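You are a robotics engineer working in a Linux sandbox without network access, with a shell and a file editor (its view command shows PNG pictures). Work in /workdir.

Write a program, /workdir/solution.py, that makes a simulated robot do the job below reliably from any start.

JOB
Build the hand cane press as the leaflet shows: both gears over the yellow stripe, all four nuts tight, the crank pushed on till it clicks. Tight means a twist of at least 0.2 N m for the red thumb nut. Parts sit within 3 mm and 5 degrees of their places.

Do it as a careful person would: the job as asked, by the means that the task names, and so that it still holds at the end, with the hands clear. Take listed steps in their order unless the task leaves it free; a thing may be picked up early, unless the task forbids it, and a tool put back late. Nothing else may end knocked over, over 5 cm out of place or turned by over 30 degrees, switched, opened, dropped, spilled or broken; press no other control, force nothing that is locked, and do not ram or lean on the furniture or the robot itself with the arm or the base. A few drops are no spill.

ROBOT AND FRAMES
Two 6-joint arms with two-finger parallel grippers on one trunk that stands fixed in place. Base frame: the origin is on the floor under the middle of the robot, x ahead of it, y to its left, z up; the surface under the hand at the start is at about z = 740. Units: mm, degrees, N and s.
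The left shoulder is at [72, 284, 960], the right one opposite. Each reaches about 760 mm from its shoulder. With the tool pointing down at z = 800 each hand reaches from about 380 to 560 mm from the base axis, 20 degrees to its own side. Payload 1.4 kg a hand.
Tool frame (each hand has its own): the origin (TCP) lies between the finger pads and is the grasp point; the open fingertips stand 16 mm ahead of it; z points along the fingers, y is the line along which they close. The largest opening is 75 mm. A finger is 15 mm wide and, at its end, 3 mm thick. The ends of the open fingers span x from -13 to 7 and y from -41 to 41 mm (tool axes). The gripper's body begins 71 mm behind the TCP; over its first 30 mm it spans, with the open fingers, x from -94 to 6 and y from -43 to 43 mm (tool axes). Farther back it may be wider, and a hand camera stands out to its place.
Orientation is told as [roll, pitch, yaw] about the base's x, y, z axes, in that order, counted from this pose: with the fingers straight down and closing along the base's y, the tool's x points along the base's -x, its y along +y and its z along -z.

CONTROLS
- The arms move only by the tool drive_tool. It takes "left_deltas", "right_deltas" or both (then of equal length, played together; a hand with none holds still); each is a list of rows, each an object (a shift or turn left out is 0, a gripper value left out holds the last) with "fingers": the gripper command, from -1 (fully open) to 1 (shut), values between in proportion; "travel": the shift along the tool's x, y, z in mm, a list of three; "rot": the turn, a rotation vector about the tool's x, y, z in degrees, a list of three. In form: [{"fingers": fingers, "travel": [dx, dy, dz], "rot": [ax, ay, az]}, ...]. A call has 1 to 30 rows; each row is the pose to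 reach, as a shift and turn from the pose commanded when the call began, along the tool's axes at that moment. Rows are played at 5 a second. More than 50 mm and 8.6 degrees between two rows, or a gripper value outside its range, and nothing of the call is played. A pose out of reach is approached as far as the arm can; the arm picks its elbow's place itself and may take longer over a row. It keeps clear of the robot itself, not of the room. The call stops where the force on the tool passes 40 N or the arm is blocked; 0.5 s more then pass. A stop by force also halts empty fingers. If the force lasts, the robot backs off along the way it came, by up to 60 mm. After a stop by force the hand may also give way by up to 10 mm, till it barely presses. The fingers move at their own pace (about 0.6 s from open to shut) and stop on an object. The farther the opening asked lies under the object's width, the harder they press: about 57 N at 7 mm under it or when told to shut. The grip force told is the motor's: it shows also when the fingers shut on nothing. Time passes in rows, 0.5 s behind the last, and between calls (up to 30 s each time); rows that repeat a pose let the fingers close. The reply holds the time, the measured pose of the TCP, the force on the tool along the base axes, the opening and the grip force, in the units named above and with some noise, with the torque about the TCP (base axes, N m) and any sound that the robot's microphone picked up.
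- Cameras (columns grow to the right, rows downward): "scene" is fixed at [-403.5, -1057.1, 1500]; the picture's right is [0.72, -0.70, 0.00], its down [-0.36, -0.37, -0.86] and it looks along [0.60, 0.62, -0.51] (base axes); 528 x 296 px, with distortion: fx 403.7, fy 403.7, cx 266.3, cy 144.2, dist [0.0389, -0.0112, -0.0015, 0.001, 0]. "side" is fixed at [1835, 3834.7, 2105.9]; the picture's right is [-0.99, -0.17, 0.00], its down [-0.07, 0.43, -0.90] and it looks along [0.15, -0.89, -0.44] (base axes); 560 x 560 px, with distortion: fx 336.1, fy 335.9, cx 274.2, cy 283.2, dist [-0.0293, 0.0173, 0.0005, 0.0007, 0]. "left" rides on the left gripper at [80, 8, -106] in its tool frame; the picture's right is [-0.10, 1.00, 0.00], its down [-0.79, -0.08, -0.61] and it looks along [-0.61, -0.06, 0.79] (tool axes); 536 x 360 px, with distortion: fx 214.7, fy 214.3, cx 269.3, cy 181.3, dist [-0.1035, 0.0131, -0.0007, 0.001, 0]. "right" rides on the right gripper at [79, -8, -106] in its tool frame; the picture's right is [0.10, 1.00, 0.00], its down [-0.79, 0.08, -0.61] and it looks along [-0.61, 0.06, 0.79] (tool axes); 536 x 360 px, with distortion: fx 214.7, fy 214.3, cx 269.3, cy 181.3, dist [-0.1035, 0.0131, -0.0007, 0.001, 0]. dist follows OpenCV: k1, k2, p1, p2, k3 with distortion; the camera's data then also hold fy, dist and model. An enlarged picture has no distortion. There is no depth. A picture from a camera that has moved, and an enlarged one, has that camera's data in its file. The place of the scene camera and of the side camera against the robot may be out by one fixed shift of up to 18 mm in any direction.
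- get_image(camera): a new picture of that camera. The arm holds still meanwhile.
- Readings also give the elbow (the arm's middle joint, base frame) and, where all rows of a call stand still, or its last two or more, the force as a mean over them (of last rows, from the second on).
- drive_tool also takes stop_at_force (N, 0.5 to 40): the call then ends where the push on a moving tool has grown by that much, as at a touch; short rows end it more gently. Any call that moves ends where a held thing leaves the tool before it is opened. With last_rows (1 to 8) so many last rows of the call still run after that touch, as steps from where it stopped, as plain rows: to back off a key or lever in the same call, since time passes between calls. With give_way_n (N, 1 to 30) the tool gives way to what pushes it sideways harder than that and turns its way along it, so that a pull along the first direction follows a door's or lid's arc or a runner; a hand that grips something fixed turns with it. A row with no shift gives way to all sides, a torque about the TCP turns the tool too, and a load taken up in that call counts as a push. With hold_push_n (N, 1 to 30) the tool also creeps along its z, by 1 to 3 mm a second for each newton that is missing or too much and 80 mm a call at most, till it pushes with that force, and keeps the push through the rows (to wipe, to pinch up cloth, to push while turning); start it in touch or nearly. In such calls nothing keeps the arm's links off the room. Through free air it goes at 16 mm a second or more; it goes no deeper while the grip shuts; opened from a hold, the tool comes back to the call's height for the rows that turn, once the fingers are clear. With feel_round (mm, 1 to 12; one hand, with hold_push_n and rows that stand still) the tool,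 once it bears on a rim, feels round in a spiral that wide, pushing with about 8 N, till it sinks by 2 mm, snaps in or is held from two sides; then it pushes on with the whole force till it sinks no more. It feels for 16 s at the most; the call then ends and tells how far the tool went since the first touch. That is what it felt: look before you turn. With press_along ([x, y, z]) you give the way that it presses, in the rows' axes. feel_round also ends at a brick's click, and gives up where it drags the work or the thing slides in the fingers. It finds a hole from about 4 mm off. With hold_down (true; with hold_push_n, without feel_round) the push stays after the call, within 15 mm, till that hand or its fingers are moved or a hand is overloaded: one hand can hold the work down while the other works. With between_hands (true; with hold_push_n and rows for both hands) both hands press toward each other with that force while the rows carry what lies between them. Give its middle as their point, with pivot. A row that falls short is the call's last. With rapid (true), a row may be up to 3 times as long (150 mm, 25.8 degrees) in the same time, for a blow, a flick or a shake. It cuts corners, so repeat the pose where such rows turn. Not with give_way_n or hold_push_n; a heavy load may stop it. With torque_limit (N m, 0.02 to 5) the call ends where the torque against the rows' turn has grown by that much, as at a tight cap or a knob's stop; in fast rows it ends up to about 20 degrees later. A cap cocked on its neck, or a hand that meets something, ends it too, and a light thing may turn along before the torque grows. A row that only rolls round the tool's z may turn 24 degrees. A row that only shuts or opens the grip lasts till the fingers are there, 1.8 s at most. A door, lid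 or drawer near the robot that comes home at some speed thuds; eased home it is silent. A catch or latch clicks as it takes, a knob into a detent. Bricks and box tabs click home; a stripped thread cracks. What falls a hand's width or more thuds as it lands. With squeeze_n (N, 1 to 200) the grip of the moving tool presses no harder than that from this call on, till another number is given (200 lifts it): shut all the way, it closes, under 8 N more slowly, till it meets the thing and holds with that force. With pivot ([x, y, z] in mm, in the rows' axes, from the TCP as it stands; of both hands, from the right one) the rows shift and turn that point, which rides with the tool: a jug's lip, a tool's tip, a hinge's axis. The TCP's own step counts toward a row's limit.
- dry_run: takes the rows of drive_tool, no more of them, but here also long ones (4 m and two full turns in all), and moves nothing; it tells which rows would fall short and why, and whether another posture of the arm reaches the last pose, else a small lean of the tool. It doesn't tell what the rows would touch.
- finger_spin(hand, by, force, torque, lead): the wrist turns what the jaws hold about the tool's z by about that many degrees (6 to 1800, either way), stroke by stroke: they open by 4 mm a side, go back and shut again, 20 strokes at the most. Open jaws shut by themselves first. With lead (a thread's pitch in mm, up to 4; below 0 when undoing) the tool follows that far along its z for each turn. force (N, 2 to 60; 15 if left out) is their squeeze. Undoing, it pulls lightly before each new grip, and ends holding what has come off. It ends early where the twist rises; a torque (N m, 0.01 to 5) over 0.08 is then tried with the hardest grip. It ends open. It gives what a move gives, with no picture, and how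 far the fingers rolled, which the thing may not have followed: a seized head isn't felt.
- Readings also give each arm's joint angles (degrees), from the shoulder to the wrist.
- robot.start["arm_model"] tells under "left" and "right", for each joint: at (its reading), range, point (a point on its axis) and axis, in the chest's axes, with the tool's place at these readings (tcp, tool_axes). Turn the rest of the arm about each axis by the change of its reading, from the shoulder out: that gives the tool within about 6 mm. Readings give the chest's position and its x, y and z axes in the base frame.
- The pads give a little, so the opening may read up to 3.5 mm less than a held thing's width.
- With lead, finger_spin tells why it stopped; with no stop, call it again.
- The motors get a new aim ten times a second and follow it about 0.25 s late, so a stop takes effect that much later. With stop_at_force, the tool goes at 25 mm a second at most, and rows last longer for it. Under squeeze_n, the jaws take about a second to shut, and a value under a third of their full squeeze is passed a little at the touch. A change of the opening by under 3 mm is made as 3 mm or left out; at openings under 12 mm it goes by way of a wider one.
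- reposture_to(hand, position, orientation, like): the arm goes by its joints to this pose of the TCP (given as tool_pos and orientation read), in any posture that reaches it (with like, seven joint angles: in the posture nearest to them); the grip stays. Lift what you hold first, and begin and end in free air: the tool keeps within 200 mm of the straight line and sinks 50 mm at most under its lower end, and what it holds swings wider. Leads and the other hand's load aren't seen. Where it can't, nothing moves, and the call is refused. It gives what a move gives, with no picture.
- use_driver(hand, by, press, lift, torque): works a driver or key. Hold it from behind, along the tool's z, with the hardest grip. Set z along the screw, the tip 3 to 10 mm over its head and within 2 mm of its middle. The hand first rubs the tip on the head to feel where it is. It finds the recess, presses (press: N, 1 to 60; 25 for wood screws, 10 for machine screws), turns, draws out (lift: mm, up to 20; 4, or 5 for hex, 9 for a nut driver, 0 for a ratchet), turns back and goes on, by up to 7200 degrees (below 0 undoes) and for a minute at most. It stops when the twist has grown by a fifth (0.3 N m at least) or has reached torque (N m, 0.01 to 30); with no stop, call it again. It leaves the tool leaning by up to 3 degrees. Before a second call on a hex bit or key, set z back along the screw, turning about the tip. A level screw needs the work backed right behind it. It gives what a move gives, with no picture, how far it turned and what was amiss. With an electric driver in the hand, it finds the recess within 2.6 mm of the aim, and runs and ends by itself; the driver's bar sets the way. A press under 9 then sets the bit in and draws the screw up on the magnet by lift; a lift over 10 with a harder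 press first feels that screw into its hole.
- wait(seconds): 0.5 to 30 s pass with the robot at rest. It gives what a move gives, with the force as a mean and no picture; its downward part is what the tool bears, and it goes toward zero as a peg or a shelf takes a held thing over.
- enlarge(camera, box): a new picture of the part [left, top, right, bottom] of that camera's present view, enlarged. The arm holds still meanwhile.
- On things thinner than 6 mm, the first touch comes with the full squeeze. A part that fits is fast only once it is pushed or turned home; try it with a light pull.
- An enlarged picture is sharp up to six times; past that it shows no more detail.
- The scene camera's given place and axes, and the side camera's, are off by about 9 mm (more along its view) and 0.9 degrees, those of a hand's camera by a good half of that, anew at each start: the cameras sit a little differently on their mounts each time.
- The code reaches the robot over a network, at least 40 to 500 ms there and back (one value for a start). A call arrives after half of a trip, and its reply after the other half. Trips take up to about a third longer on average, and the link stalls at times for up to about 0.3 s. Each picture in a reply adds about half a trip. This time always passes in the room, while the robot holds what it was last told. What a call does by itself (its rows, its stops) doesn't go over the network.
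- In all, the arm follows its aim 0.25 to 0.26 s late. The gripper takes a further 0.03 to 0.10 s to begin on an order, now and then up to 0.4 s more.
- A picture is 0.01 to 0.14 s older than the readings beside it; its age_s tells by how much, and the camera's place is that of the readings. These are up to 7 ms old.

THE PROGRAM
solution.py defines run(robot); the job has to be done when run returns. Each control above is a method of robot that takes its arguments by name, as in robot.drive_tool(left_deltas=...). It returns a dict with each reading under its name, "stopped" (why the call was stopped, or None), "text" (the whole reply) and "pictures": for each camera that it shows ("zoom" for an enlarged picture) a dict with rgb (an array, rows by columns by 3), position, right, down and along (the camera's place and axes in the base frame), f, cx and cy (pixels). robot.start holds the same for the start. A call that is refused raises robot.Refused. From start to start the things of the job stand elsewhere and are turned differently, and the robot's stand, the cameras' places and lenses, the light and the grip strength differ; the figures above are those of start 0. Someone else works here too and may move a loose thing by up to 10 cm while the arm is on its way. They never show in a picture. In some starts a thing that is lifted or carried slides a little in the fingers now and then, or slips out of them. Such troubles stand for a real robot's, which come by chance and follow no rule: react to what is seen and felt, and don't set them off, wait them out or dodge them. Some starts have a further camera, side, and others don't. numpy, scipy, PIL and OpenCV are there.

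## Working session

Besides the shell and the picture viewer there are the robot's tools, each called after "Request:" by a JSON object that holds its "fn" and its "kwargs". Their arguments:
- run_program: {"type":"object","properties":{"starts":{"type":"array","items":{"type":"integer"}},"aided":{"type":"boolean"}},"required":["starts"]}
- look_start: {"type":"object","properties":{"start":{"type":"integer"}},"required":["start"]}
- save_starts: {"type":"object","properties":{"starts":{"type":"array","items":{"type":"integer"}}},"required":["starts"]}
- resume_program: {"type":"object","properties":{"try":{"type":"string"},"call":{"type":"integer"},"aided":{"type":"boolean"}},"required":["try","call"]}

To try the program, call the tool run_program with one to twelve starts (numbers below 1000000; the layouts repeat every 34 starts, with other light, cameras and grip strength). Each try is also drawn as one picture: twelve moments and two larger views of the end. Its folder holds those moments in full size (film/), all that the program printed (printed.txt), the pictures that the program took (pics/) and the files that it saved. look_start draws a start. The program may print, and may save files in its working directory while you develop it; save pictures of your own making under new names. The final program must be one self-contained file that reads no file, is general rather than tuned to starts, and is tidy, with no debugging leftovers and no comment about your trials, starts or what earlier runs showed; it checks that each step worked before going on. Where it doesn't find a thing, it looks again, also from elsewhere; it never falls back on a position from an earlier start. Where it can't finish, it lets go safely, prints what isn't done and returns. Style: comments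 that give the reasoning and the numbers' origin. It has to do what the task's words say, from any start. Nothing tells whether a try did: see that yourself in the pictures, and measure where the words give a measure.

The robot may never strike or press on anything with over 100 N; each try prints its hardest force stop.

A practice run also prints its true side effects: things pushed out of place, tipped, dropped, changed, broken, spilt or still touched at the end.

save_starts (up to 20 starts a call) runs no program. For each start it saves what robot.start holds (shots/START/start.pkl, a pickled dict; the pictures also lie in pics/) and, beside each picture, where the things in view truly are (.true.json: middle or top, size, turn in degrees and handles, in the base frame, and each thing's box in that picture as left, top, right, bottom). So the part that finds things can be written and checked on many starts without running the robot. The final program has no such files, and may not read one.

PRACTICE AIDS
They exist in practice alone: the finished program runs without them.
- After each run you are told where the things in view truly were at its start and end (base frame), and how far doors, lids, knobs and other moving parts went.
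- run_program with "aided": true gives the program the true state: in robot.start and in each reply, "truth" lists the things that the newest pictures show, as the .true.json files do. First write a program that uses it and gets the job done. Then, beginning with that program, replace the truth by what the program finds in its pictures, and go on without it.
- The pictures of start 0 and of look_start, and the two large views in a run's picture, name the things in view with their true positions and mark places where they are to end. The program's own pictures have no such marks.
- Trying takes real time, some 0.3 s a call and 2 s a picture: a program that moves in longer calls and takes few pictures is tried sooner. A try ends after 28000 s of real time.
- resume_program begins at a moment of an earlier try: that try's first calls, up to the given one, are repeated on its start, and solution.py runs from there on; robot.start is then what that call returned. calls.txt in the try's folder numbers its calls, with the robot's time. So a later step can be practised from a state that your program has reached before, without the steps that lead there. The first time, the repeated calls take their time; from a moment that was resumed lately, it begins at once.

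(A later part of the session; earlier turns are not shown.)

```bash
cd /workdir; cat src/60_hand.py src/70_kinds.py src/75_find.py
```

```text
# ----------------------------------------------------------------------------
# One arm with its gripper and camera. All poses here are true ones, as far as
# they are known; the motors' readings differ from them by self.error(q).
# ----------------------------------------------------------------------------
WIDEST = 75.0
# How far each joint's aim has to lead before friction lets it move, in degrees (from the readings).
DEADBAND = np.array([0.3, 0.8, 0.65, 0.6, 0.55, 0.55])
# Shaking the aim to and fro, less each row, leaves the joints in the middle of their dead bands.
# The signs make the joints' effects on the tool partly cancel.
SHAKE = DEADBAND * (1, 1, -1, -1, 1, 1)
FADING = (2.5, -2.2, 1.9, -1.6, 1.3, -1.0, 0.7, 0.0)
FINGER_SHAPES = [Shape([p * (1, s, 1) for p in finger_pieces(0)], pitch=30) for s in (1, -1)]
BODY_SHAPE = Shape([box((-94, 8), (-45, 45), (-101, -65))], pitch=30)


class Hand:
    def __init__(self, robot, name):
        self.robot, self.name, self.side, self.reply = robot, name, SIDES[name], robot.start
        self.optics = robot.start['pictures'][name]
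        self.told_mount = inv(self.read_pose()) @ camera_pose(self.optics)
        self.mount = self.told_mount        # the camera in tool axes
        self.gains = np.ones(3)             # the camera's colour correction
        self.offsets = np.zeros(6)          # true joint angles less read ones
        self.droop = np.zeros(6)            # how far the aim has to lie beyond the place of rest
        self.command = self.read_pose()
        self.read_q = joints(self.side, self.command)
        self.stopped = None

    # -- state ---------------------------------------------------------------
    def reading(self, key):
        return np.array(self.reply[f'{self.name}_{key}'], float)

    def read_pose(self):
        axes = Rotation.from_euler('xyz', self.reading('orientation'), degrees=True).as_matrix()
        return pose(self.reading('tool_pos'), axes @ TOOL_DOWN)

    def error(self, q):
        return self.offsets + sag(q)

    @property
    def q(self):
        return self.read_q + self.error(self.read_q)

    @property
    def tool(self):
        return forward(self.side, self.q)

    @property
    def opening(self):
        return float(self.reading('opening'))

    def take(self, reply, command):
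        self.reply, self.stopped = reply, reply['stopped']
        self.read_q = joints(self.side, self.read_pose())
        self.command = self.read_pose() if self.stopped else command

    # -- motion --------------------------------------------------------------
    def rows(self, aims, opening=None):
        """drive_tool rows for a list of joint aims, and the command that they end at."""
        poses = forward(self.side, np.array([q - self.error(q) + self.droop for q in aims]))
        rows = [{'travel': D[:3, 3].tolist(), 'rot': rotvec(D[:3, :3]).tolist()} for D in inv(self.command) @ poses]
        if opening is not None:
            for row in rows:
                row['fingers'] = float(np.clip(1 - 2 * opening / WIDEST, -1, 1))
        return rows, poses[-1]

    def spaced(self, aims):
        """The aims with more put in between where a row would be too long for drive_tool."""
        last = joints(self.side, self.command) - self.droop
        last, out = last + self.error(last), []
        for q in aims:
            for n in itertools.count(1):
                steps = np.linspace(last, q, n + 1)
                T = forward(self.side, steps)
                if norm(np.diff(T[:, :3, 3], axis=0)).max() < 47 and max(
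                        norm(rotvec(a[:3, :3].T @ b[:3, :3])) for a, b in zip(T, T[1:])) < 8.1:
                    break
            out += list(steps[1:])
            last = q
        return out

    def play(self, aims, opening=None, **options):
        """Plays joint aims, one a row. False if the robot stopped on the way."""
        aims = self.spaced(aims)
        for i in range(0, len(aims), 30):
            rows, command = self.rows(aims[i:i + 30], opening)
            self.take(self.robot.drive_tool(**{self.name + '_deltas': rows}, **options), command)
            if self.stopped:
                return False
        return True

    def led(self, path):
        """Aims for a path of joint angles: each joint that has to move is led by its dead band."""
        aims, stuck = [], self.q
        for q in path:
            moves = np.abs(q - stuck) > 0.12
            aims.append(q + DEADBAND * np.sign(q - stuck) * moves)
            stuck = np.where(moves, q, stuck)
        return aims

    def straight(self, start, end, mm=25, degrees=5):
        return joints(self.side, np.array(line(start, end, mm, degrees)))

    def glide(self, T, mm=25, opening=None, **options):
        return self.play(self.led(self.straight(self.tool, T, mm)), opening, **options)

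    def settle(self, T, within=1.0, tries=3):
        """Brings the tool to rest at T by the readings, as near as friction allows."""
        q = joints(self.side, T)
        for _ in range(tries):
            if not self.play([q + k * SHAKE for k in FADING]):
                return False
            self.droop = np.clip(self.droop + 0.7 * (q - self.q), -3, 3)
            if norm(gap(self.tool, T)[:3]) < within:
                break
        return True

    def grip(self, opening, **options):
        """Moves the fingers alone; such a row lasts till they are there."""
        row = {'fingers': float(np.clip(1 - 2 * opening / WIDEST, -1, 1))}
        self.take(self.robot.drive_tool(**{self.name + '_deltas': [row]}, **options), self.command)

    def resync(self):
        """Gives the arm an absolute aim where it stands, so that the command is known again."""
        T = self.read_pose()
        angles = Rotation.from_matrix(T[:3, :3] @ TOOL_DOWN).as_euler('xyz', degrees=True)
        self.take(self.robot.reposture_to(hand=self.name, position=T[:3, 3].tolist(), orientation=angles.tolist()), T)

    # -- sight ---------------------------------------------------------------
    def screens(self, tool, grown=1.0):
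        half = self.opening / 2
        return [(FINGER_SHAPES[0], tool @ shift(y=half), grown), (FINGER_SHAPES[1], tool @ shift(y=-half), grown),
                (BODY_SHAPE, tool, 3.0)]

    def look(self, points=None, margin=15):
        """An enlarged picture round the points with so many mm to spare, or of the whole view."""
        size = np.array(self.optics['rgb'].shape[1::-1])
        low, high = np.zeros(2), size
        if points is not None:
            X = apply(inv(self.tool @ self.mount), np.atleast_2d(points))
            depth = np.maximum(X[:, 2:], 40)
            x = np.clip(np.vstack([(X[:, :2] + s * margin) / depth for s in (-1, 1)]), -1.5, 1.5)
            r2, (k1, k2) = np.sum(x * x, axis=1, keepdims=True), self.optics['dist'][:2]
            u = x * (1 + k1 * r2 + k2 * r2 ** 2) * self.optics['f'] + (self.optics['cx'], self.optics['cy'])
            low, high = np.clip(u.min(0), 0, size), np.clip(u.max(0), 0, size)
            half = np.maximum((high - low) / 2, (45, 30))      # six times enlarged is the most that is sharp
            middle = np.clip((low + high) / 2, half, size - half)
            low, high = middle - half, middle + half
        data = self.robot.enlarge(camera=self.name, box=[int(round(v)) for v in (*low, *high)])['pictures']['zoom']
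        # The picture's own camera pose is fresher than the last reply's readings.
        self.read_q = joints(self.side, camera_pose(data) @ inv(self.told_mount))
        tool = self.tool
        return Picture(data, tool @ self.mount, self.screens(tool), self.gains)

    def find_mount(self):
        """Learns where the camera truly sits on the hand from where it sees the fingers."""
        fingers = Shape(mirrored(finger_pieces(self.opening), 'y'))
        tool = self.tool
        picture = self.look(apply(tool, fingers.corners[fingers.corners[:, 2] > -50]), 8)
        picture.screens = [(BODY_SHAPE, tool, 3.0)]
        # The mounts are off by some 5 mm and half a degree.
        T, score, _ = fit(picture, fingers, tool, springs(4, 0.5), (24, 16, 10, 6, 4), 'dark', most=600)
        self.mount = inv(T) @ picture.camera
        return score


def drive_both(hands, aims, openings=(None, None), **options):
    """Plays a list of aims for each hand together; the shorter list waits at its end."""
    aims = [hand.spaced(a) for hand, a in zip(hands, aims)]
    count = max(len(a) for a in aims)
    aims = [a + a[-1:] * (count - len(a)) for a in aims]
    for i in range(0, count, 30):
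        calls = [hand.rows(a[i:i + 30], o) for hand, a, o in zip(hands, aims, openings)]
        reply = hands[0].robot.drive_tool(**{h.name + '_deltas': rows for h, (rows, _) in zip(hands, calls)}, **options)
        for hand, (_, command) in zip(hands, calls):
            hand.take(reply, command)
        if reply['stopped']:
            return False
    return True


# ----------------------------------------------------------------------------
# The kinds of part: how they look, how they may lie, and how to hold them
# ----------------------------------------------------------------------------
X_AXIS, Y_AXIS = np.eye(3)[:2]
HALF_TURN = [np.eye(4), turn('z', 180)]
ANY_SIDE_UP = HALF_TURN + [turn('x', 180), turn('y', 180)]


def all_round(axis):
    return [turn(axis, a) for a in range(0, 360, 15)]


class Kind:
    """sure: a likeness that only a true fit reaches. twins: the turns that leave the part as it was.
    ups: its directions that point up when it rests flat."""

    def __init__(self, name, count, shape, colour, sure, twins, ups):
        self.name, self.count, self.shape, self.colour = name, count, shape, colour
        self.sure, self.twins = sure, np.array(twins)
        self.rests = [least_turn(np.array(up) + 1e-6, UP) for up in ups]
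        self.flat = self.distinct([rot('z', a) @ R for R in self.rests for a in range(0, 360, 6)], 4)
        self.tilted = None

    def distinct(self, turns, degrees):
        """Thins out a list of turns, so that no two, twins counted, lie closer than so many degrees."""
        kept = turns[0][None]
        for R in turns[1:]:
            traces = (R @ self.twins[:, :3, :3]).reshape(-1, 9) @ kept.reshape(-1, 9).T
            if traces.max() < 1 + 2 * np.cos(np.radians(degrees + 7.5 * (len(self.twins) > 4))):
                kept = np.concatenate([kept, R[None]])
        return kept

    def any_way(self):
        """Turns that cover all the ways in which it might lean."""
        if self.tilted is None:
            slim = self.shape.radius > 45      # a long part leans by little, but its heading matters more
            leans = [rot('x', a) @ rot('y', b) for a in (-16, 0, 16) for b in (-8, 0, 8)]
            turns = ([R @ lean for R in self.flat for lean in leans] if slim else
                     list(Rotation.random(3000, random_state=0).as_matrix()))
            self.tilted = self.distinct(turns, 6 if slim else 15)
        return self.tilted

    def lowest(self, R):
        """The height of its lowest point above its origin, for a turn or a stack of them."""
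        return (R[..., 2, :] @ self.shape.corners.T).min(-1)


PAN = Kind('pan', 1, pan_shape(), 'grey', 0.73, HALF_TURN, [UP, -UP, Y_AXIS])
STRAINER = Kind('strainer', 1, strainer_shape(), 'grey', 0.74, HALF_TURN, [UP])
BRASS = Kind('brass block', 2, block_shape(13.8, 1, 0), 'brass', 0.68, HALF_TURN, [UP, -UP, X_AXIS, Y_AXIS])
WHITE = Kind('white block', 2, block_shape(26.8, 1, 1), 'white', 0.69, ANY_SIDE_UP, [UP, X_AXIS, Y_AXIS])
BLACK = Kind('black block', 2, block_shape(12.8, 0, 1), 'dark', 0.72, HALF_TURN, [UP, -UP, X_AXIS, Y_AXIS])
SHORT = Kind('short roller', 2, roller_shape(77.5), 'grey or dark', 0.6, all_round('x'), [UP])
LONG = Kind('long roller', 1, roller_shape(103), 'grey or dark', 0.6, all_round('x'), [UP])
BRIDGE = Kind('bridge', 2, bridge_shape(), 'grey', 0.74, ANY_SIDE_UP, [UP, X_AXIS])
NUT = Kind('nut', 4, nut_shape(), 'red', 0.72, all_round('z'), [UP, -UP, X_AXIS])
FEED = Kind('feed plate', 1, feed_shape(), 'yellow', 0.62, HALF_TURN, [UP, -UP, Y_AXIS])
CRANK = Kind('crank', 1, crank_shape(), 'green or red', 0.58, [np.eye(4)], [X_AXIS, Y_AXIS, -Y_AXIS])
# The order of search, the plainest to see first. Both rollers are sought as short ones and told apart later.
KINDS = [FEED, CRANK, NUT, BRASS, SHORT, PAN, STRAINER, WHITE, BRIDGE, BLACK]
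FRAME = frame_shape()


# ----------------------------------------------------------------------------
# Recognising parts in a picture
# ----------------------------------------------------------------------------
def likeness(picture, kind, T, screens=()):
    """How well the picture bears out a part at pose T, from 0 to 1, and the share of it that is in view."""
    edges = Edges(picture, kind.shape, T, 3, kind.colour, screens)
    seen = kind.shape.seen_skin(apply(inv(T), picture.eye), 150)
    skin = apply(T, kind.shape.skin[seen[kind.shape.coloured(seen, T[2, :3])]])
    skin = skin[picture.shows(skin, screens)]
    if edges.count < 20 or len(skin) < 10:
        return 0.0, 0.0
    met = (edges.weight * np.exp(-0.5 * (edges.offset / 1.2) ** 2)).sum(1)
    met = met / (met + 0.1)
    tint = sample(picture.colour(kind.colour), picture.project(skin)[0][None]).mean()
    rim = edges.outline / (edges.outline.sum() + 1)
    around = sample(picture.colour(kind.colour), (edges.u + 5 * edges.n)[None])[0] @ rim
    return (met.mean() + met @ rim) / 2 * (0.4 + 0.6 * tint) * (1 - 0.3 * ramp(around, 0.25, 0.6)), edges.share


def refine(picture, kind, T, stiffness, mm, screens=(), belief=None):
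    """Fits a part whose edges may lie so many mm off in the picture."""
    reach = mm * picture.f / picture.project(apply(T, kind.shape.middle))[1]
    reaches = np.geomspace(max(reach, 4), 3, 3 + (reach > 12)).astype(int)
    return fit(picture, kind.shape, T, stiffness, reaches, kind.colour, screens, belief, 200)[0]


def recognise(picture, kind, pixel, screens=()):
    """The best (likeness, pose) for a part of this kind that lies on the table at about this pixel."""
    shape, best = kind.shape, (0.0, None)
    foot = TABLE_Z + (13 if kind in (SHORT, LONG) else BOARD / 2)      # rollers lie in cradles
    for leaning in (False, True):
        turns = kind.any_way() if leaning else kind.flat
        middles = turns @ shape.middle
        poses = np.tile(np.eye(4), (len(turns), 1, 1))
        poses[:, :3, :3] = turns
        poses[:, :3, 3] = picture.on_level(np.tile(pixel, (len(turns), 1)), foot - kind.lowest(turns) + middles[:, 2]) - middles
        for T in guesses(picture, shape, kind.colour, poses, 0.5, 8 if leaning else 4, 0.08):
            T[:3, 3] += (picture.eye - T[:3, 3]) * (foot - kind.lowest(T[:3, :3]) - T[2, 3]) / (picture.eye - T[:3, 3])[2]
            T = refine(picture, kind, T, springs((10, 10, 4), 10 if leaning else (1, 1, 10)), 0.1 * shape.radius + 2, screens)
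            score, share = likeness(picture, kind, T, screens)
            # Most parts lie flat and the right way up; a part that is mostly hidden proves little.
            score *= min(1, 0.1 + share) * (1 - 0.04 * leaning - 0.08 * ramp((T @ kind.twins)[:, 2, 2].max(), 0.7, -0.5))
            score *= 1 - 0.5 * ramp(abs(T[2, 3] + kind.lowest(T[:3, :3]) - foot), 10, 25)
            if score > best[0]:
                best = (score, T)
        if best[0] > kind.sure + 0.05 or best[0] < 0.25:
            break
    return best


def outline_mask(picture, shape, T):
    mask = np.zeros(picture.size[::-1], np.uint8)
    for piece in shape.pieces:
        u, depth = picture.project(apply(T, piece))
        if depth.min() > 20:
            cv2.fillConvexPoly(mask, cv2.convexHull(np.clip(u, -5000, 5000).round().astype(np.int32)), 1)
    spare = int(np.clip(4 * picture.f / picture.project(apply(T, shape.middle))[1], 1, 20))      # 4 mm
    return cv2.dilate(mask, np.ones((2 * spare + 1,) * 2)) > 0


def spots(picture, kind, zone, most):
    """Pixels in the zone (a mask) round which there is enough of the kind's colour to be such a part."""
    scale = 0.25
    tint = picture.shrunk(picture.colour(kind.colour) * zone, scale)
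    rows, columns = np.indices(tint.shape)
    pixels = (np.dstack([columns, rows]) + 0.5) / scale - 0.5
    per_mm = scale * picture.f / picture.project(picture.on_level(pixels, TABLE_Z + 20))[1]
    sides = np.sort(np.ptp(kind.shape.corners, axis=0))
    sigma = 0.5 * kind.shape.radius * np.median(per_mm)
    # The colour's area within a Gaussian window, against that of the part's smallest face.
    area = cv2.GaussianBlur(tint / per_mm ** 2, (0, 0), sigma, borderType=cv2.BORDER_CONSTANT) * 2 * np.pi * sigma ** 2
    found = []
    while len(found) < most and area.max() > 0.3 * sides[0] * sides[1]:
        at = np.unravel_index(area.argmax(), area.shape)
        found.append(pixels[at])
        area[np.hypot(rows - at[0], columns - at[1]) < 1.1 * kind.shape.radius * per_mm[at]] = 0
    return found


class Part:
    def __init__(self, kind, T):
        self.kind, self.pose, self.fitted = kind, T, False

    @property
    def middle(self):
        return apply(self.pose, self.kind.shape.middle)

    def overlaps(self, other):
        """Whether the two would fill the same room, so that one of them is a mistake."""
        small, large = sorted((self, other), key=lambda part: part.kind.shape.radius)
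        points = apply(inv(large.pose) @ small.pose, small.kind.shape.skin[::5])
        return np.mean(large.kind.shape.distance(points) < 3) > 0.3


class Ground:
    """The table top and the two boards as convex outlines in the base's x and y, from their colours."""
    CELL = 3.0

    def __init__(self, pictures, bench):
        self.bench = bench
        cells = np.stack(np.meshgrid(np.arange(-570, 570, self.CELL), np.arange(-390, 240, self.CELL), [BOARD / 2]), -1)[:, :, 0]
        self.cells = apply(bench, cells)
        votes = np.zeros((3,) + cells.shape[:2])
        for picture in pictures:
            u, depth = picture.project(self.cells)
            hidden = np.any([outline_mask(picture, shape, T) for shape, T, _ in picture.screens + [(FRAME, bench, 0)]], axis=0)
            weight = picture.inside(u) * (1 - sample(hidden.astype(np.float32), u)) * (300 / np.maximum(depth, 150)) ** 4
            votes += weight * np.array([np.ones_like(weight), *[sample(picture.colour(c), u) for c in ('wood', 'board')]])
        seen, wood, board = votes
        board = self.patches(board > 0.5 * seen + 0.01, 5)
        self.boards = [self.rectangle(self.cells[half]) for half in (board & (cells[..., 0] < 0), board & (cells[..., 0] > 0))
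                       if half.sum() * self.CELL ** 2 > 100 ** 2]
        self.table = cv2.convexHull(self.cells[board | self.patches(wood > 0.5 * seen + 0.01, 11)][:, :2].astype(np.float32))[:, 0]

    def patches(self, mask, thinnest):
        """A mask without streaks under so many cells wide, and without patches under 60 mm square."""
        mask = cv2.morphologyEx(mask.astype(np.uint8), cv2.MORPH_CLOSE, np.ones((3, 3)))
        labels, stats = cv2.connectedComponentsWithStats(cv2.morphologyEx(mask, cv2.MORPH_OPEN, np.ones((thinnest,) * 2)))[1:3]
        return (labels > 0) & (stats[:, 4] * self.CELL ** 2 > 60 ** 2)[labels]

    @staticmethod
    def rectangle(points):
        """The rectangle round the points along whose sides most of them lie; parts may hide its corners."""
        turns = rot('z', np.arange(0, 90, 0.5))[:, :2, :2]
        turned = points[::3, :2] @ turns
        low, high = turned.min(1), turned.max(1)
        k = ((turned < low[:, None] + 10) | (turned > high[:, None] - 10)).sum((1, 2)).argmax()
        return np.array([low[k], (high[k, 0], low[k, 1]), high[k], (low[k, 0], high[k, 1])]) @ turns[k].T

    @staticmethod
    def within(outline, points):
        """How far points lie inside a convex outline, in mm."""
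        inward = unit((np.roll(outline, -1, axis=0) - outline) @ [[0, 1], [-1, 0]])
        inward *= np.sign(np.sum((outline.mean(0) - outline) * inward, axis=1))[:, None]
        return (points[..., :2] @ inward.T - np.sum(outline * inward, axis=1)).min(-1)

    def on_board(self, points):
        return np.max([self.within(b, points) for b in self.boards] + [np.full(points.shape[:-1], -1e3)], axis=0)

    def height(self, points):
        """The level of what lies beneath; a board's edge is known to a few mm only."""
        return TABLE_Z + BOARD * ramp(self.on_board(points), -5, -1)

    def beyond(self, points):
        """How far points lie behind the far edge of the nearer board, where the leaflet and the wall begin."""
        local = apply(inv(self.bench), points)
        ends = [apply(inv(self.bench), np.c_[b, np.zeros(4)]) for b in self.boards]
        far = [max([e[:, 1].max() for e in ends if s * e[:, 0].mean() > 0] + [80]) for s in (-1, 1)]
        return local[..., 1] - np.where(local[..., 0] < -150, far[0], far[1])

    def zone(self, picture):
        """The pixels in which a part that lies on the table could show."""
        points = picture.on_level(np.dstack(np.indices(picture.size[::-1])[::-1]), TABLE_Z + 15)
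        return (self.within(self.table, points) > -15) & (self.beyond(points) < 25)


def long_end(pictures, T):
    """How much steel shows where only the long roller has a shaft; the two are alike otherwise."""
    steel = [0.5]
    for picture in pictures:
        if picture.shows(apply(T, [(-50, 0, 0), (100, 0, 0)])).all():
            end = apply(refine(picture, SHORT, T, springs(5, 2), 6), [(x, 0, 0) for x in range(84, 101, 2)])
            steel.append(sample(picture.colour(SHORT.colour), picture.project(end)[0][None]).mean())
    return np.mean(steel)


def find_parts(pictures, ground, press, known):
    """Looks for all parts that are not among the known ones; returns those found."""
    zones, screens, parts = [ground.zone(picture) for picture in pictures], [], list(known)

    def explain(shape, T):
        screens.append((shape, T, 1.0))
        for picture, zone in zip(pictures, zones):
            zone &= ~outline_mask(picture, shape, T)

    for picture, zone in zip(pictures, zones):
        for shape, T, _ in picture.screens:
            zone &= ~outline_mask(picture, shape, T)
    for shape, T in [(FRAME, press)] + [(part.kind.shape, part.pose) for part in known]:
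        explain(shape, T)
    for kind in KINDS:
        missing = kind.count - sum(kind is (SHORT if part.kind is LONG else part.kind) for part in parts)
        if not missing:
            continue
        # Spots far from a picture's border go first: there the whole part shows.
        places = [(picture, u) for picture, zone in zip(pictures, zones) for u in spots(picture, kind, zone, missing + 2)]
        places.sort(key=lambda place: -np.minimum(place[1], place[0].size - place[1]).min() / place[0].f)
        found = []
        for picture, u in places:
            sure = [part for score, part in found if score > kind.sure]
            if len(sure) >= missing:
                break
            if any(outline_mask(picture, kind.shape, part.pose)[int(u[1]), int(u[0])] for part in sure):
                continue
            score, T = recognise(picture, kind, u, screens)
            if (score > kind.sure - 0.2 and ground.within(ground.table, T[:3, 3]) > -8
                    and not any(Part(kind, T).overlaps(other) for other in parts)):
                rivals = [entry for entry in found if Part(kind, T).overlaps(entry[1])]
                if all(score > entry[0] for entry in rivals):
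                    found = [entry for entry in found if entry not in rivals] + [(score, Part(kind, T))]
        for score, part in sorted(found, key=lambda entry: -entry[0])[:missing]:
            part.score = score
            parts.append(part)
            explain(kind.shape, part.pose)
    rollers = [part for part in parts[len(known):] if part.kind is SHORT]
    if rollers and not any(part.kind is LONG for part in known):
        ends = [long_end(pictures, part.pose) for part in rollers]
        if max(ends) > 0.5 or sum(part.kind is SHORT for part in parts) == 2:
            rollers[np.argmax(ends)].kind = LONG
    return parts[len(known):]
```

```bash
cd /workdir; cat src/80_grips.py src/85_plan.py; cat tools/plan_test.py; cat /tmp/g.py
```

```text
# ----------------------------------------------------------------------------
# The room that a hand takes up, the grips on each kind of part, and the parts' places
# ----------------------------------------------------------------------------
PLAY = 5.0        # room between each open finger and the part
AMPLE = 8.0       # more clearance than this makes no difference


def hand_samples():
    """Points on one finger, and on the rest of the hand, each with the margin it needs as a fourth column."""
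    tip = prism('z', [16], [(-6, 0), (6, 0), (6, 3), (-6, 3)])      # the fingertips stand 16 mm ahead of the TCP
    first, *others = finger_pieces(0)
    end, root = Shape([np.vstack([tip, first]), others[0]], pitch=4), Shape(others[1:], pitch=9)
    finger = [np.vstack([s.points[s.sharp], s.skin]) for s in (end, root)]
    finger = np.vstack([np.c_[p, np.full(len(p), margin)] for p, margin in zip(finger, (0.5, 1.5))])
    body = Shape([box((-91, 4), (-40, 40), (-98, -72))], pitch=9)
    rest = [(np.vstack([body.points, body.skin]), 5), (lathe('z', [(z, 22) for z in range(-110, -200, -15)], (-44, 0), 10), 12),
            (np.linspace((-20, 0, -124), (80, 0, -116), 12), 8), ([(86, y, -114) for y in (-8, 8)], 14)]      # wrist, camera
    return finger, np.vstack([np.c_[p, np.full(len(p), margin)] for p, margin in rest])


FINGER_SAMPLES, BODY_SAMPLES = hand_samples()
HAND_SAMPLES = np.vstack([FINGER_SAMPLES, FINGER_SAMPLES * (1, -1, 1, 1), BODY_SAMPLES]).astype(np.float32)
HAND_OPENS = np.repeat(np.float32([0.5, -0.5, 0]), [len(FINGER_SAMPLES), len(FINGER_SAMPLES), len(BODY_SAMPLES)])


def hand_points(tools, openings):
    tools = np.asarray(tools, np.float32)
    points = HAND_SAMPLES[:, :3] @ tools[:, :3, :3].transpose(0, 2, 1) + tools[:, None, :3, 3]
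    return points + (np.float32(openings).reshape(-1, 1) * HAND_OPENS)[..., None] * tools[:, None, :3, 1]


def room(points, margins, solids):
    """For each row of points, the least distance to the solids less the points' margins, at most AMPLE."""
    out = np.full(len(points), AMPLE)
    reach = AMPLE + margins
    for shape, T in solids:
        corners = apply(T, shape.probes)
        rows, columns = np.nonzero(points[..., 2] - reach < corners[:, 2].max())
        near = points[rows, columns]
        for k in (0, 1):
            keep = np.abs(near[:, k] - corners[:, k].mean()) < np.ptp(corners[:, k]) / 2 + reach[columns]
            rows, columns, near = rows[keep], columns[keep], near[keep]
        for i in range(0, len(rows), 20000):
            part = slice(i, i + 20000)
            np.minimum.at(out, rows[part], shape.distance(apply(inv(T), near[part])) - margins[columns[part]])
    return out


def pinches(point, across, down, width, angles, backs, cost=0.0):
    """Grips that close along across, at point. The fingers point along down, turned about across by each
    of the angles; the TCP stays so many mm (backs) short of the point. Each is (tool pose, width, cost)."""
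    for a, (rank, back), side in itertools.product(angles, enumerate(backs), (1, -1)):
        y, z = side * np.array(across), from_rotvec(np.array(across) * a) @ down
        yield pose(point - back * z, np.array([np.cross(y, z), y, z]).T), width, cost + 0.6 * rank


def give_grips(kind, *families):
    """Keeps the grips that differ and in which only the pads touch the part. kind.grips[i, j] is grip i on twin j."""
    tools, widths, costs = [np.array(a) for a in zip(*itertools.chain(*families))]
    free = room(hand_points(tools, widths + 4), HAND_SAMPLES[:, 3], [(kind.shape, np.eye(4))]) > 0
    kept = []
    for i in np.flatnonzero(free):
        if not kept or np.abs((kind.twins @ tools[i])[:, None] - tools[kept]).max((2, 3)).min() > 0.01:
            kept.append(i)
    kind.grips, kind.widths, kind.grip_costs = kind.twins @ tools[kept][:, None], widths[kept], costs[kept]


def block_grips(half):
    """Across the faces, as it goes between the posts; or across a flange, to stand it up."""
    return (pinches((0, 0, half - 13.8), X_AXIS, -UP, 25, range(-180, 180, 10), (4, 8, 13)),
            pinches((10.6, 0, half - 13.8), Y_AXIS, -X_AXIS, 40, range(-105, 106, 15), (0, 4), 2))


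def roller_grips():
    """Across the body. The gear draws the centre of weight some 10 mm its way."""
    return [pinches((x, 0, 0), Y_AXIS, -UP, 46, range(-50, 51, 10), (2,), ((x + 10) / 25) ** 2) for x in range(-40, 41, 10)]


for block, half in ((BRASS, 13.8), (WHITE, 26.8), (BLACK, 12.8)):
    give_grips(block, *block_grips(half))
for roller in (SHORT, LONG):
    give_grips(roller, *roller_grips())
give_grips(NUT, pinches((0, 0, 3), Y_AXIS, -UP, 25, range(-180, 180, 10), (6, 8, 10)))
give_grips(BRIDGE, *[pinches((0, y, 3), X_AXIS, -UP, 22, range(-70, 71, 10), (6, 8.5, 11), y / 10) for y in (0, 15)])
give_grips(FEED, pinches((0, 0, 3), X_AXIS, -UP, 48, range(-70, 71, 10), (5, 7.5)),
           pinches((21, 0, 0), Y_AXIS, -UP, 31, range(-180, 180, 15), (3, 6), 2))
give_grips(PAN, *[pinches((x, 0, 2), Y_AXIS, -UP, 56, range(-50, 51, 10), (5, 8), (x / 35) ** 2) for x in range(0, 45, 4)])
give_grips(STRAINER, pinches((0, 0, 7), X_AXIS, -UP, 40, range(-60, 61, 10), (8.5, 11)),
           pinches((0, 0, 7), Y_AXIS, -UP, 3, range(-50, 51, 10), (8.5, 11), 1))
give_grips(CRANK, *[pinches((15, 0, 0), rot('x', a) @ Y_AXIS, -X_AXIS, 25, range(-120, 121, 15), (3, 6)) for a in range(0, 180, 30)],
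           pinches((12, 0, 0), X_AXIS, -UP, 24, range(-150, 151, 15), (3, 6), 3),
           *[pinches((36, 0, -73), a, -X_AXIS, 20, range(-135, 136, 15), (5, 8), 4) for a in (Y_AXIS, UP)])


class Place:
    """Where a part belongs, in press axes. way: the offsets from there along which it comes in, the farthest
    first; the hand looks and corrects at those listed in stations. drop: how far it may slide down by itself."""

    def __init__(self, kind, where, way, stations, drop=0.0):
        self.kind, self.pose, self.way, self.stations, self.drop = kind, pose(where), np.array(way, float), stations, drop
        self.part = None


def from_above(kind, where, mouths, drop=0.0):
    """mouths: the heights of its underside at which to look; it starts clear of the studs."""
    foot = where[2] + kind.lowest(np.eye(3))
    return Place(kind, where, [(0, 0, z - foot) for z in (STUD_TOP + 22, *mouths)], range(1, len(mouths) + 1), drop)


def leaflet():
    """The leaflet's steps in their order, each a list of places. The heights stack up from the parts' sizes."""
    sides, mouth = (CHEEK_X, -CHEEK_X), POST_TOP + 6
    return [[Place(PAN, (0, 0, FLOOR_TOP + 13.3), [(0, -85, 150), (0, 0, 146), (0, 0, 12)], [1, 2], 3)],
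            [from_above(STRAINER, (0, 0, FLOOR_TOP + 12), (mouth + 4, FLOOR_TOP + 36), 3)],
            [from_above(BRASS, (x, 0, WALL_TOP + 14), (mouth,), 80) for x in sides],
            [from_above(SHORT, (0, 0, WALL_TOP + 28), (mouth, WALL_TOP + 32), 3)],
            [from_above(WHITE, (x, 0, WALL_TOP + 55), (mouth,), 30) for x in sides],
            [from_above(LONG, (0, 0, WALL_TOP + 82), (mouth, WALL_TOP + 86), 3)],
            [from_above(BLACK, (x, 0, WALL_TOP + 95), (mouth,), 22) for x in sides],
            [from_above(BRIDGE, (x, 0, POST_TOP + 7), (STUD_TOP + 5,), 3) for x in sides],
            [from_above(NUT, (x, y, POST_TOP + 22), (STUD_TOP + 5,)) for y in (STUD_Y, -STUD_Y) for x in sides],
            [Place(FEED, (0, PIN_Y, PIER_TOP + 12), [(0, -35, 110), (0, -35, 30), (0, -3, 24)], [2], 3)],
            [Place(CRANK, (86, 0, WALL_TOP + 82), [(45, 0, 60), (45, 0, 0), (25, 0, 0)], [2])]]


# ----------------------------------------------------------------------------
# Planning: which hand takes a part how, and where it is put down on the way
# ----------------------------------------------------------------------------
HOVER = 60.0      # above a grip, the fingertips then clear the tallest loose part
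CRADLES = Shape(mirrored([box((56, 68), (-18, 18), (-32, 0))], 'x'), pitch=10)


def strain(q):
    """The cost of a posture: it grows toward the joints' limits."""
    s = slack(q)
    return np.where(s > 4, (np.maximum(14 - s, 0) / 5) ** 2, np.inf)


def tightness(clearance):
    return np.where(clearance > 0, 4 * (1 - clearance / AMPLE) ** 2, np.inf)


def lifted(tools, mm):
    """Tool poses raised by so many mm, in the plane of the pads so that they slide off what they held."""
    out = np.array(tools)
    y = out[..., :3, 1]
    out[..., :3, 3] += mm * unit(UP - y[..., 2:] * y)
    return out


class World:
    """What is known to lie where."""

    def __init__(self, press, ground):
        self.press, self.ground, self.parts, self.fixtures = press, ground, [], []

    def solids(self, *without):
        return ([(FRAME, self.press)] + self.fixtures +
                [(p.kind.shape, self.press @ p.pose if p.fitted else p.pose) for p in self.parts if p not in without])

    def clearance(self, side, tools, openings, solids, load=None):
        """Of the hand and forearm at each tool pose, and of the points (tool axes) of what it holds."""
        q = joints(side, tools)
        reach, height = wrist_point(q)
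        wrist = shoulder(side) + rot('z', q[:, 0])[..., 0] * (reach[:, None] + 20) + UP * height[:, None]
        knuckle = tools[:, :3, 3] - HAND * tools[:, :3, 2] - TCP_OFF_AXIS * tools[:, :3, 0]
        points, margins = [hand_points(tools, openings), np.stack([wrist, knuckle], 1)], [HAND_SAMPLES[:, 3], [48, 48]]
        if load is not None:
            points.append(load @ tools[:, :3, :3].transpose(0, 2, 1) + tools[:, None, :3, 3])
            margins.append(np.full(len(load), 3))
        points, margins = np.concatenate(points, 1).astype(np.float32), np.concatenate(margins)
        out = room(points, margins, solids)
        rows, columns = np.nonzero(points[..., 2] - margins < TABLE_Z + BOARD + AMPLE)
        low = points[rows, columns]
        # A fingertip that brushes the table does no harm, so less room is wanted there.
        np.minimum.at(out, rows, 3 * (low[:, 2] - margins[columns] - self.ground.height(low)))
        # The leaflet leans back by about a third of its height.
        some = points[:, ::7]
        return np.minimum(out, (25 + 0.35 * (some[..., 2] - TABLE_Z) - self.ground.beyond(some)).min(1))

    def reach_costs(self, side, kind, T):
        """The cost of each grip on a part at rest at pose T (or a stack of poses), whatever is in the way."""
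        tools = T[..., None, None, :, :] @ kind.grips
        cost = np.full(tools.shape[:-2], np.inf)
        down = (tools[..., 2, 2] < -0.15) & (np.abs(tools[..., 2, 1]) < 0.9)
        tools = tools[down]
        cost[down] = (np.maximum(strain(joints(side, tools)), strain(joints(side, lifted(tools, HOVER))))
                      + (1 + tools[:, 2, 2]) ** 2 * 4)
        return cost

    def table_costs(self, side, kind, T, solids, wanted=True):
        """As reach_costs for the wanted grips, with the solids and the table in the way."""
        cost = np.where(np.reshape(wanted, (-1, 1)), self.reach_costs(side, kind, T), np.inf)
        for mm in (0, 25, HOVER):
            i, j = np.nonzero(cost < np.inf)
            if len(i):
                tight = tightness(self.clearance(side, lifted(T @ kind.grips[i, j], mm), kind.widths[i] + 2 * PLAY, solids))
                cost[i, j] += tight if mm == 0 else 0.2 * tight
        return cost

    def place_costs(self, side, place, press):
        """The cost of each grip for fitting a part, and how far above its place the hand has to let go."""
        kind, solids = place.kind, [(FRAME, press)] + [(p.kind.shape, press @ p.pose) for p in self.parts if p.fitted]
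        corners = [*place.way, np.zeros(3)]
        offsets = np.vstack([np.linspace(a, b, int(norm(b - a) / (6 if place.drop > 10 else 15)) + 2)[1:]
                             for a, b in zip(corners, corners[1:])])
        cost = np.zeros(kind.grips.shape[:2])
        drop, going = np.full(cost.shape, np.inf), np.ones(cost.shape, bool)
        for offset in [place.way[0], *offsets]:
            i, j = np.nonzero(going)
            tools = press @ shift(*offset) @ place.pose @ kind.grips[i, j]
            here = strain(joints(side, tools)) + np.where(tools[:, 2, 2] < 0.1, 0, np.inf)
            ok = here < np.inf
            if ok.any():
                here[ok] += tightness(self.clearance(side, tools[ok], kind.widths[i[ok]] + 7, solids) + 0.5)
            ok = here < (np.where(norm(offset) < place.drop, 2 + cost[i, j], np.inf) if place.drop > 10 else np.inf)
            going[i, j] = ok
            cost[i[ok], j[ok]], drop[i[ok], j[ok]] = np.maximum(cost[i, j], here)[ok], norm(offset)
        return np.where(drop <= place.drop + 0.1, cost + drop / 15, np.inf), drop

    def free_spots(self, kind, solids):
        """Level spots well inside the table's edge that are clear of the solids: (cost, place), the best first."""
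        ground, radius = self.ground, kind.shape.radius
        spots = ground.cells[::5, ::5].reshape(-1, 3).copy()
        spots = spots[(ground.within(ground.table, spots) > radius + 15) & (ground.beyond(spots) < -radius)
                      & (np.abs(ground.on_board(spots)) > min(radius, 55) + 3)]
        spots[:, 2] = ground.height(spots)
        clear = np.min([shape.distance(apply(inv(T), spots + (0, 0, z))) for shape, T in solids for z in (5, 25)], axis=0) - radius
        cost = (np.maximum(55 - clear, 0) / 20) ** 2 + (norm(spots[:, :2] - (400, 0)) / 250) ** 2
        found = []
        for k in np.argsort(cost):
            if clear[k] > 6 and len(found) < 16 and all(norm(spots[k] - other) > 40 for _, other in found):
                found.append((cost[k], spots[k]))
        return found

    def stopover(self, part, starts, ends, keep_out=()):
        """Where to put a part down so that a hand can take it to its place from there.

        starts and ends: for each side, the costs of the grips for taking it now and for fitting it. If no
        one stop will do, it is brought more upright. Returns (cost, side, grip, twin now, twin there, pose).
        """
        kind, solids = part.kind, self.solids(part) + list(keep_out)
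        rests = kind.flat[::1 if len(kind.twins) > 4 else 3]
        spots = self.free_spots(kind, solids)
        if not spots:
            return None
        poses = np.array([pose(spot - R @ kind.shape.middle * (1, 1, 0) - UP * kind.lowest(R), R) for _, spot in spots for R in rests])
        upright = (poses[:, None] @ kind.twins)[..., 2, 2].max(1)
        extra = np.repeat([cost for cost, _ in spots], len(rests)) + 3 * (1 - upright)
        first = {side: cost.min(1) + kind.grip_costs for side, cost in starts.items()}
        last = {side: cost.min(1) + kind.grip_costs for side, cost in ends.items()}

        def total(there):
            down = np.min([(first[side] + there[side].min(-1)).min(-1) for side in there], axis=0)
            onward = np.min([(last[side] + there[side].min(-1)).min(-1) for side in there], axis=0)
            return down + np.minimum(onward, 60)

        bounds = extra + np.concatenate([total({side: self.reach_costs(side, kind, some) for side in starts})
                                         for some in np.array_split(poses, len(poses) // 40 + 1)])
        best, tried = (np.inf,), np.zeros(len(spots))
        for k in np.argsort(bounds):
            if bounds[k] > best[0] - 3 or tried.sum() >= 30:
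                break
            if tried[k // len(rests)] < 4:
                tried[k // len(rests)] += 1
                there = {side: self.table_costs(side, kind, poses[k], solids, np.minimum(first[side], last[side]) < np.inf)
                         for side in starts}
                if extra[k] + total(there) < best[0]:
                    side = min(there, key=lambda side: (first[side] + there[side].min(1)).min())
                    i = (first[side] + there[side].min(1)).argmin()
                    best = (extra[k] + total(there), side, i, starts[side][i].argmin(), there[side][i].argmin(), poses[k])
        return best if best[0] < np.inf else None


import sys; sys.path.insert(0,'/workdir/tools')
from dev import *
t=time.time(); load_src('85',globals()); print('load',time.time()-t,len(HAND_SAMPLES),[(k.name,k.grips.shape[:2]) for k in KINDS])
K={k.name:k for k in KINDS+[LONG]}
def world(r):
    table,boards,F,parts=pickle.load(open(f'/workdir/runs/{r}/world.pkl','rb'))
    G=Ground.__new__(Ground); G.bench,G.table,G.boards=F,table,boards
    G.cells=apply(F,np.stack(np.meshgrid(np.arange(-570, 570, 3.), np.arange(-390, 240, 3.), [4.]), -1)[:, :, 0])
    W=World(F,G); W.parts=[Part(K[n],T) for n,T in parts]; W.fixtures=[(CRADLES,p.pose) for p in W.parts if p.kind in(SHORT,LONG)]
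    for p in W.parts:
        if p.kind not in (SHORT,LONG):
            low=p.pose[2,3]+p.kind.lowest(p.pose[:3,:3]); g=G.height(apply(p.pose,p.kind.shape.corners)); p.pose[2,3]-=(apply(p.pose,p.kind.shape.corners)[:,2]-g).min()
    return W
def desc(T,F):
    L=inv(F)@T; return f"tilt{np.degrees(np.arccos(-T[2,2])):.0f} x{L[:3,0].round(1)}"
if __name__=='__main__':
  for r in sys.argv[1:]:
    W=world(r); F=W.press; d=np.clip(F[0,3]-445,0,175); W.press=F@shift(y=-d); print('==',r,W.press[:2,3])
    for step in leaflet():
        for place in step:
            t=time.time(); kind=place.kind; E={s:W.place_costs(s,place,W.press) for s in(1,-1)}; t1=time.time(); best=(np.inf,)
            cand=[p for p in W.parts if p.kind is kind and not p.fitted]; ST={}
            for p in cand:
                ST[p]={s:W.table_costs(s,kind,p.pose,W.solids(p)) for s in(1,-1)}
                for s in(1,-1):
                    c=ST[p][s].min(1)+E[s][0].min(1)+kind.grip_costs
                    if c.min()<best[0]: best=(c.min(),p,s,c.argmin())
            t2=time.time(); msg=' '.join(f'{E[s][0].min():.1f}' for s in(1,-1))
            if best[0]<np.inf:
                c,p,s,i=best; j=E[s][0][i].argmin(); msg+=f' | direct {c:.1f} side{s} drop{E[s][1][i,j]:.0f} {kind.grips[i,j][:3,3].round()} '+desc(W.press@place.pose@kind.grips[i,j],W.press)
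            elif cand:
                p=min(cand,key=lambda p:min(ST[p][s].min() for s in(1,-1))); st=W.stopover(p,ST[p],{s:E[s][0] for s in E})
                msg+=' | start '+' '.join(f'{ST[p][s].min():.1f}' for s in(1,-1))+(f' stop {st[0]:.1f} side{st[1]} at{st[5][:3,3].round()}' if st else ' NONE')
            else: continue
            p.fitted=True; p.pose=place.pose
            print(f'{kind.name:12s}{place.pose[:2,3]} t{t1-t:.1f} {t2-t1:.1f} {time.time()-t2:.1f} goal',msg)
import sys; sys.path.insert(0,'/workdir/tools')
from plan_test import *
W=world('014_start2'); W.parts=[]; G=W.ground; F0=G.bench; loc=[apply(inv(F0),np.c_[b,np.zeros(4)]) for b in G.boards]
seen=set()
for s in range(34):
    f=[t for t in truth_of(f'start{s}') if 'frame' in t['name']][0]; F=pose((*f['centre'][:2],740),rot('z',f['yaw'])); G.bench=F; G.boards=[apply(F,l)[:,:2] for l in loc]
    key=tuple(np.round(F[:2,3]/15))
    if key in seen: continue
    seen.add(key)
    d=np.clip(F[0,3]-430,0,180); P=F@shift(y=-d); L=leaflet()
    print(s,f['centre'][:2],f['yaw'],P[:2,3].round(),[[round(W.place_costs(sd,L[k][0],P)[0].min(),1).item() for sd in(1,-1)] for k in (0,1,10)])
```

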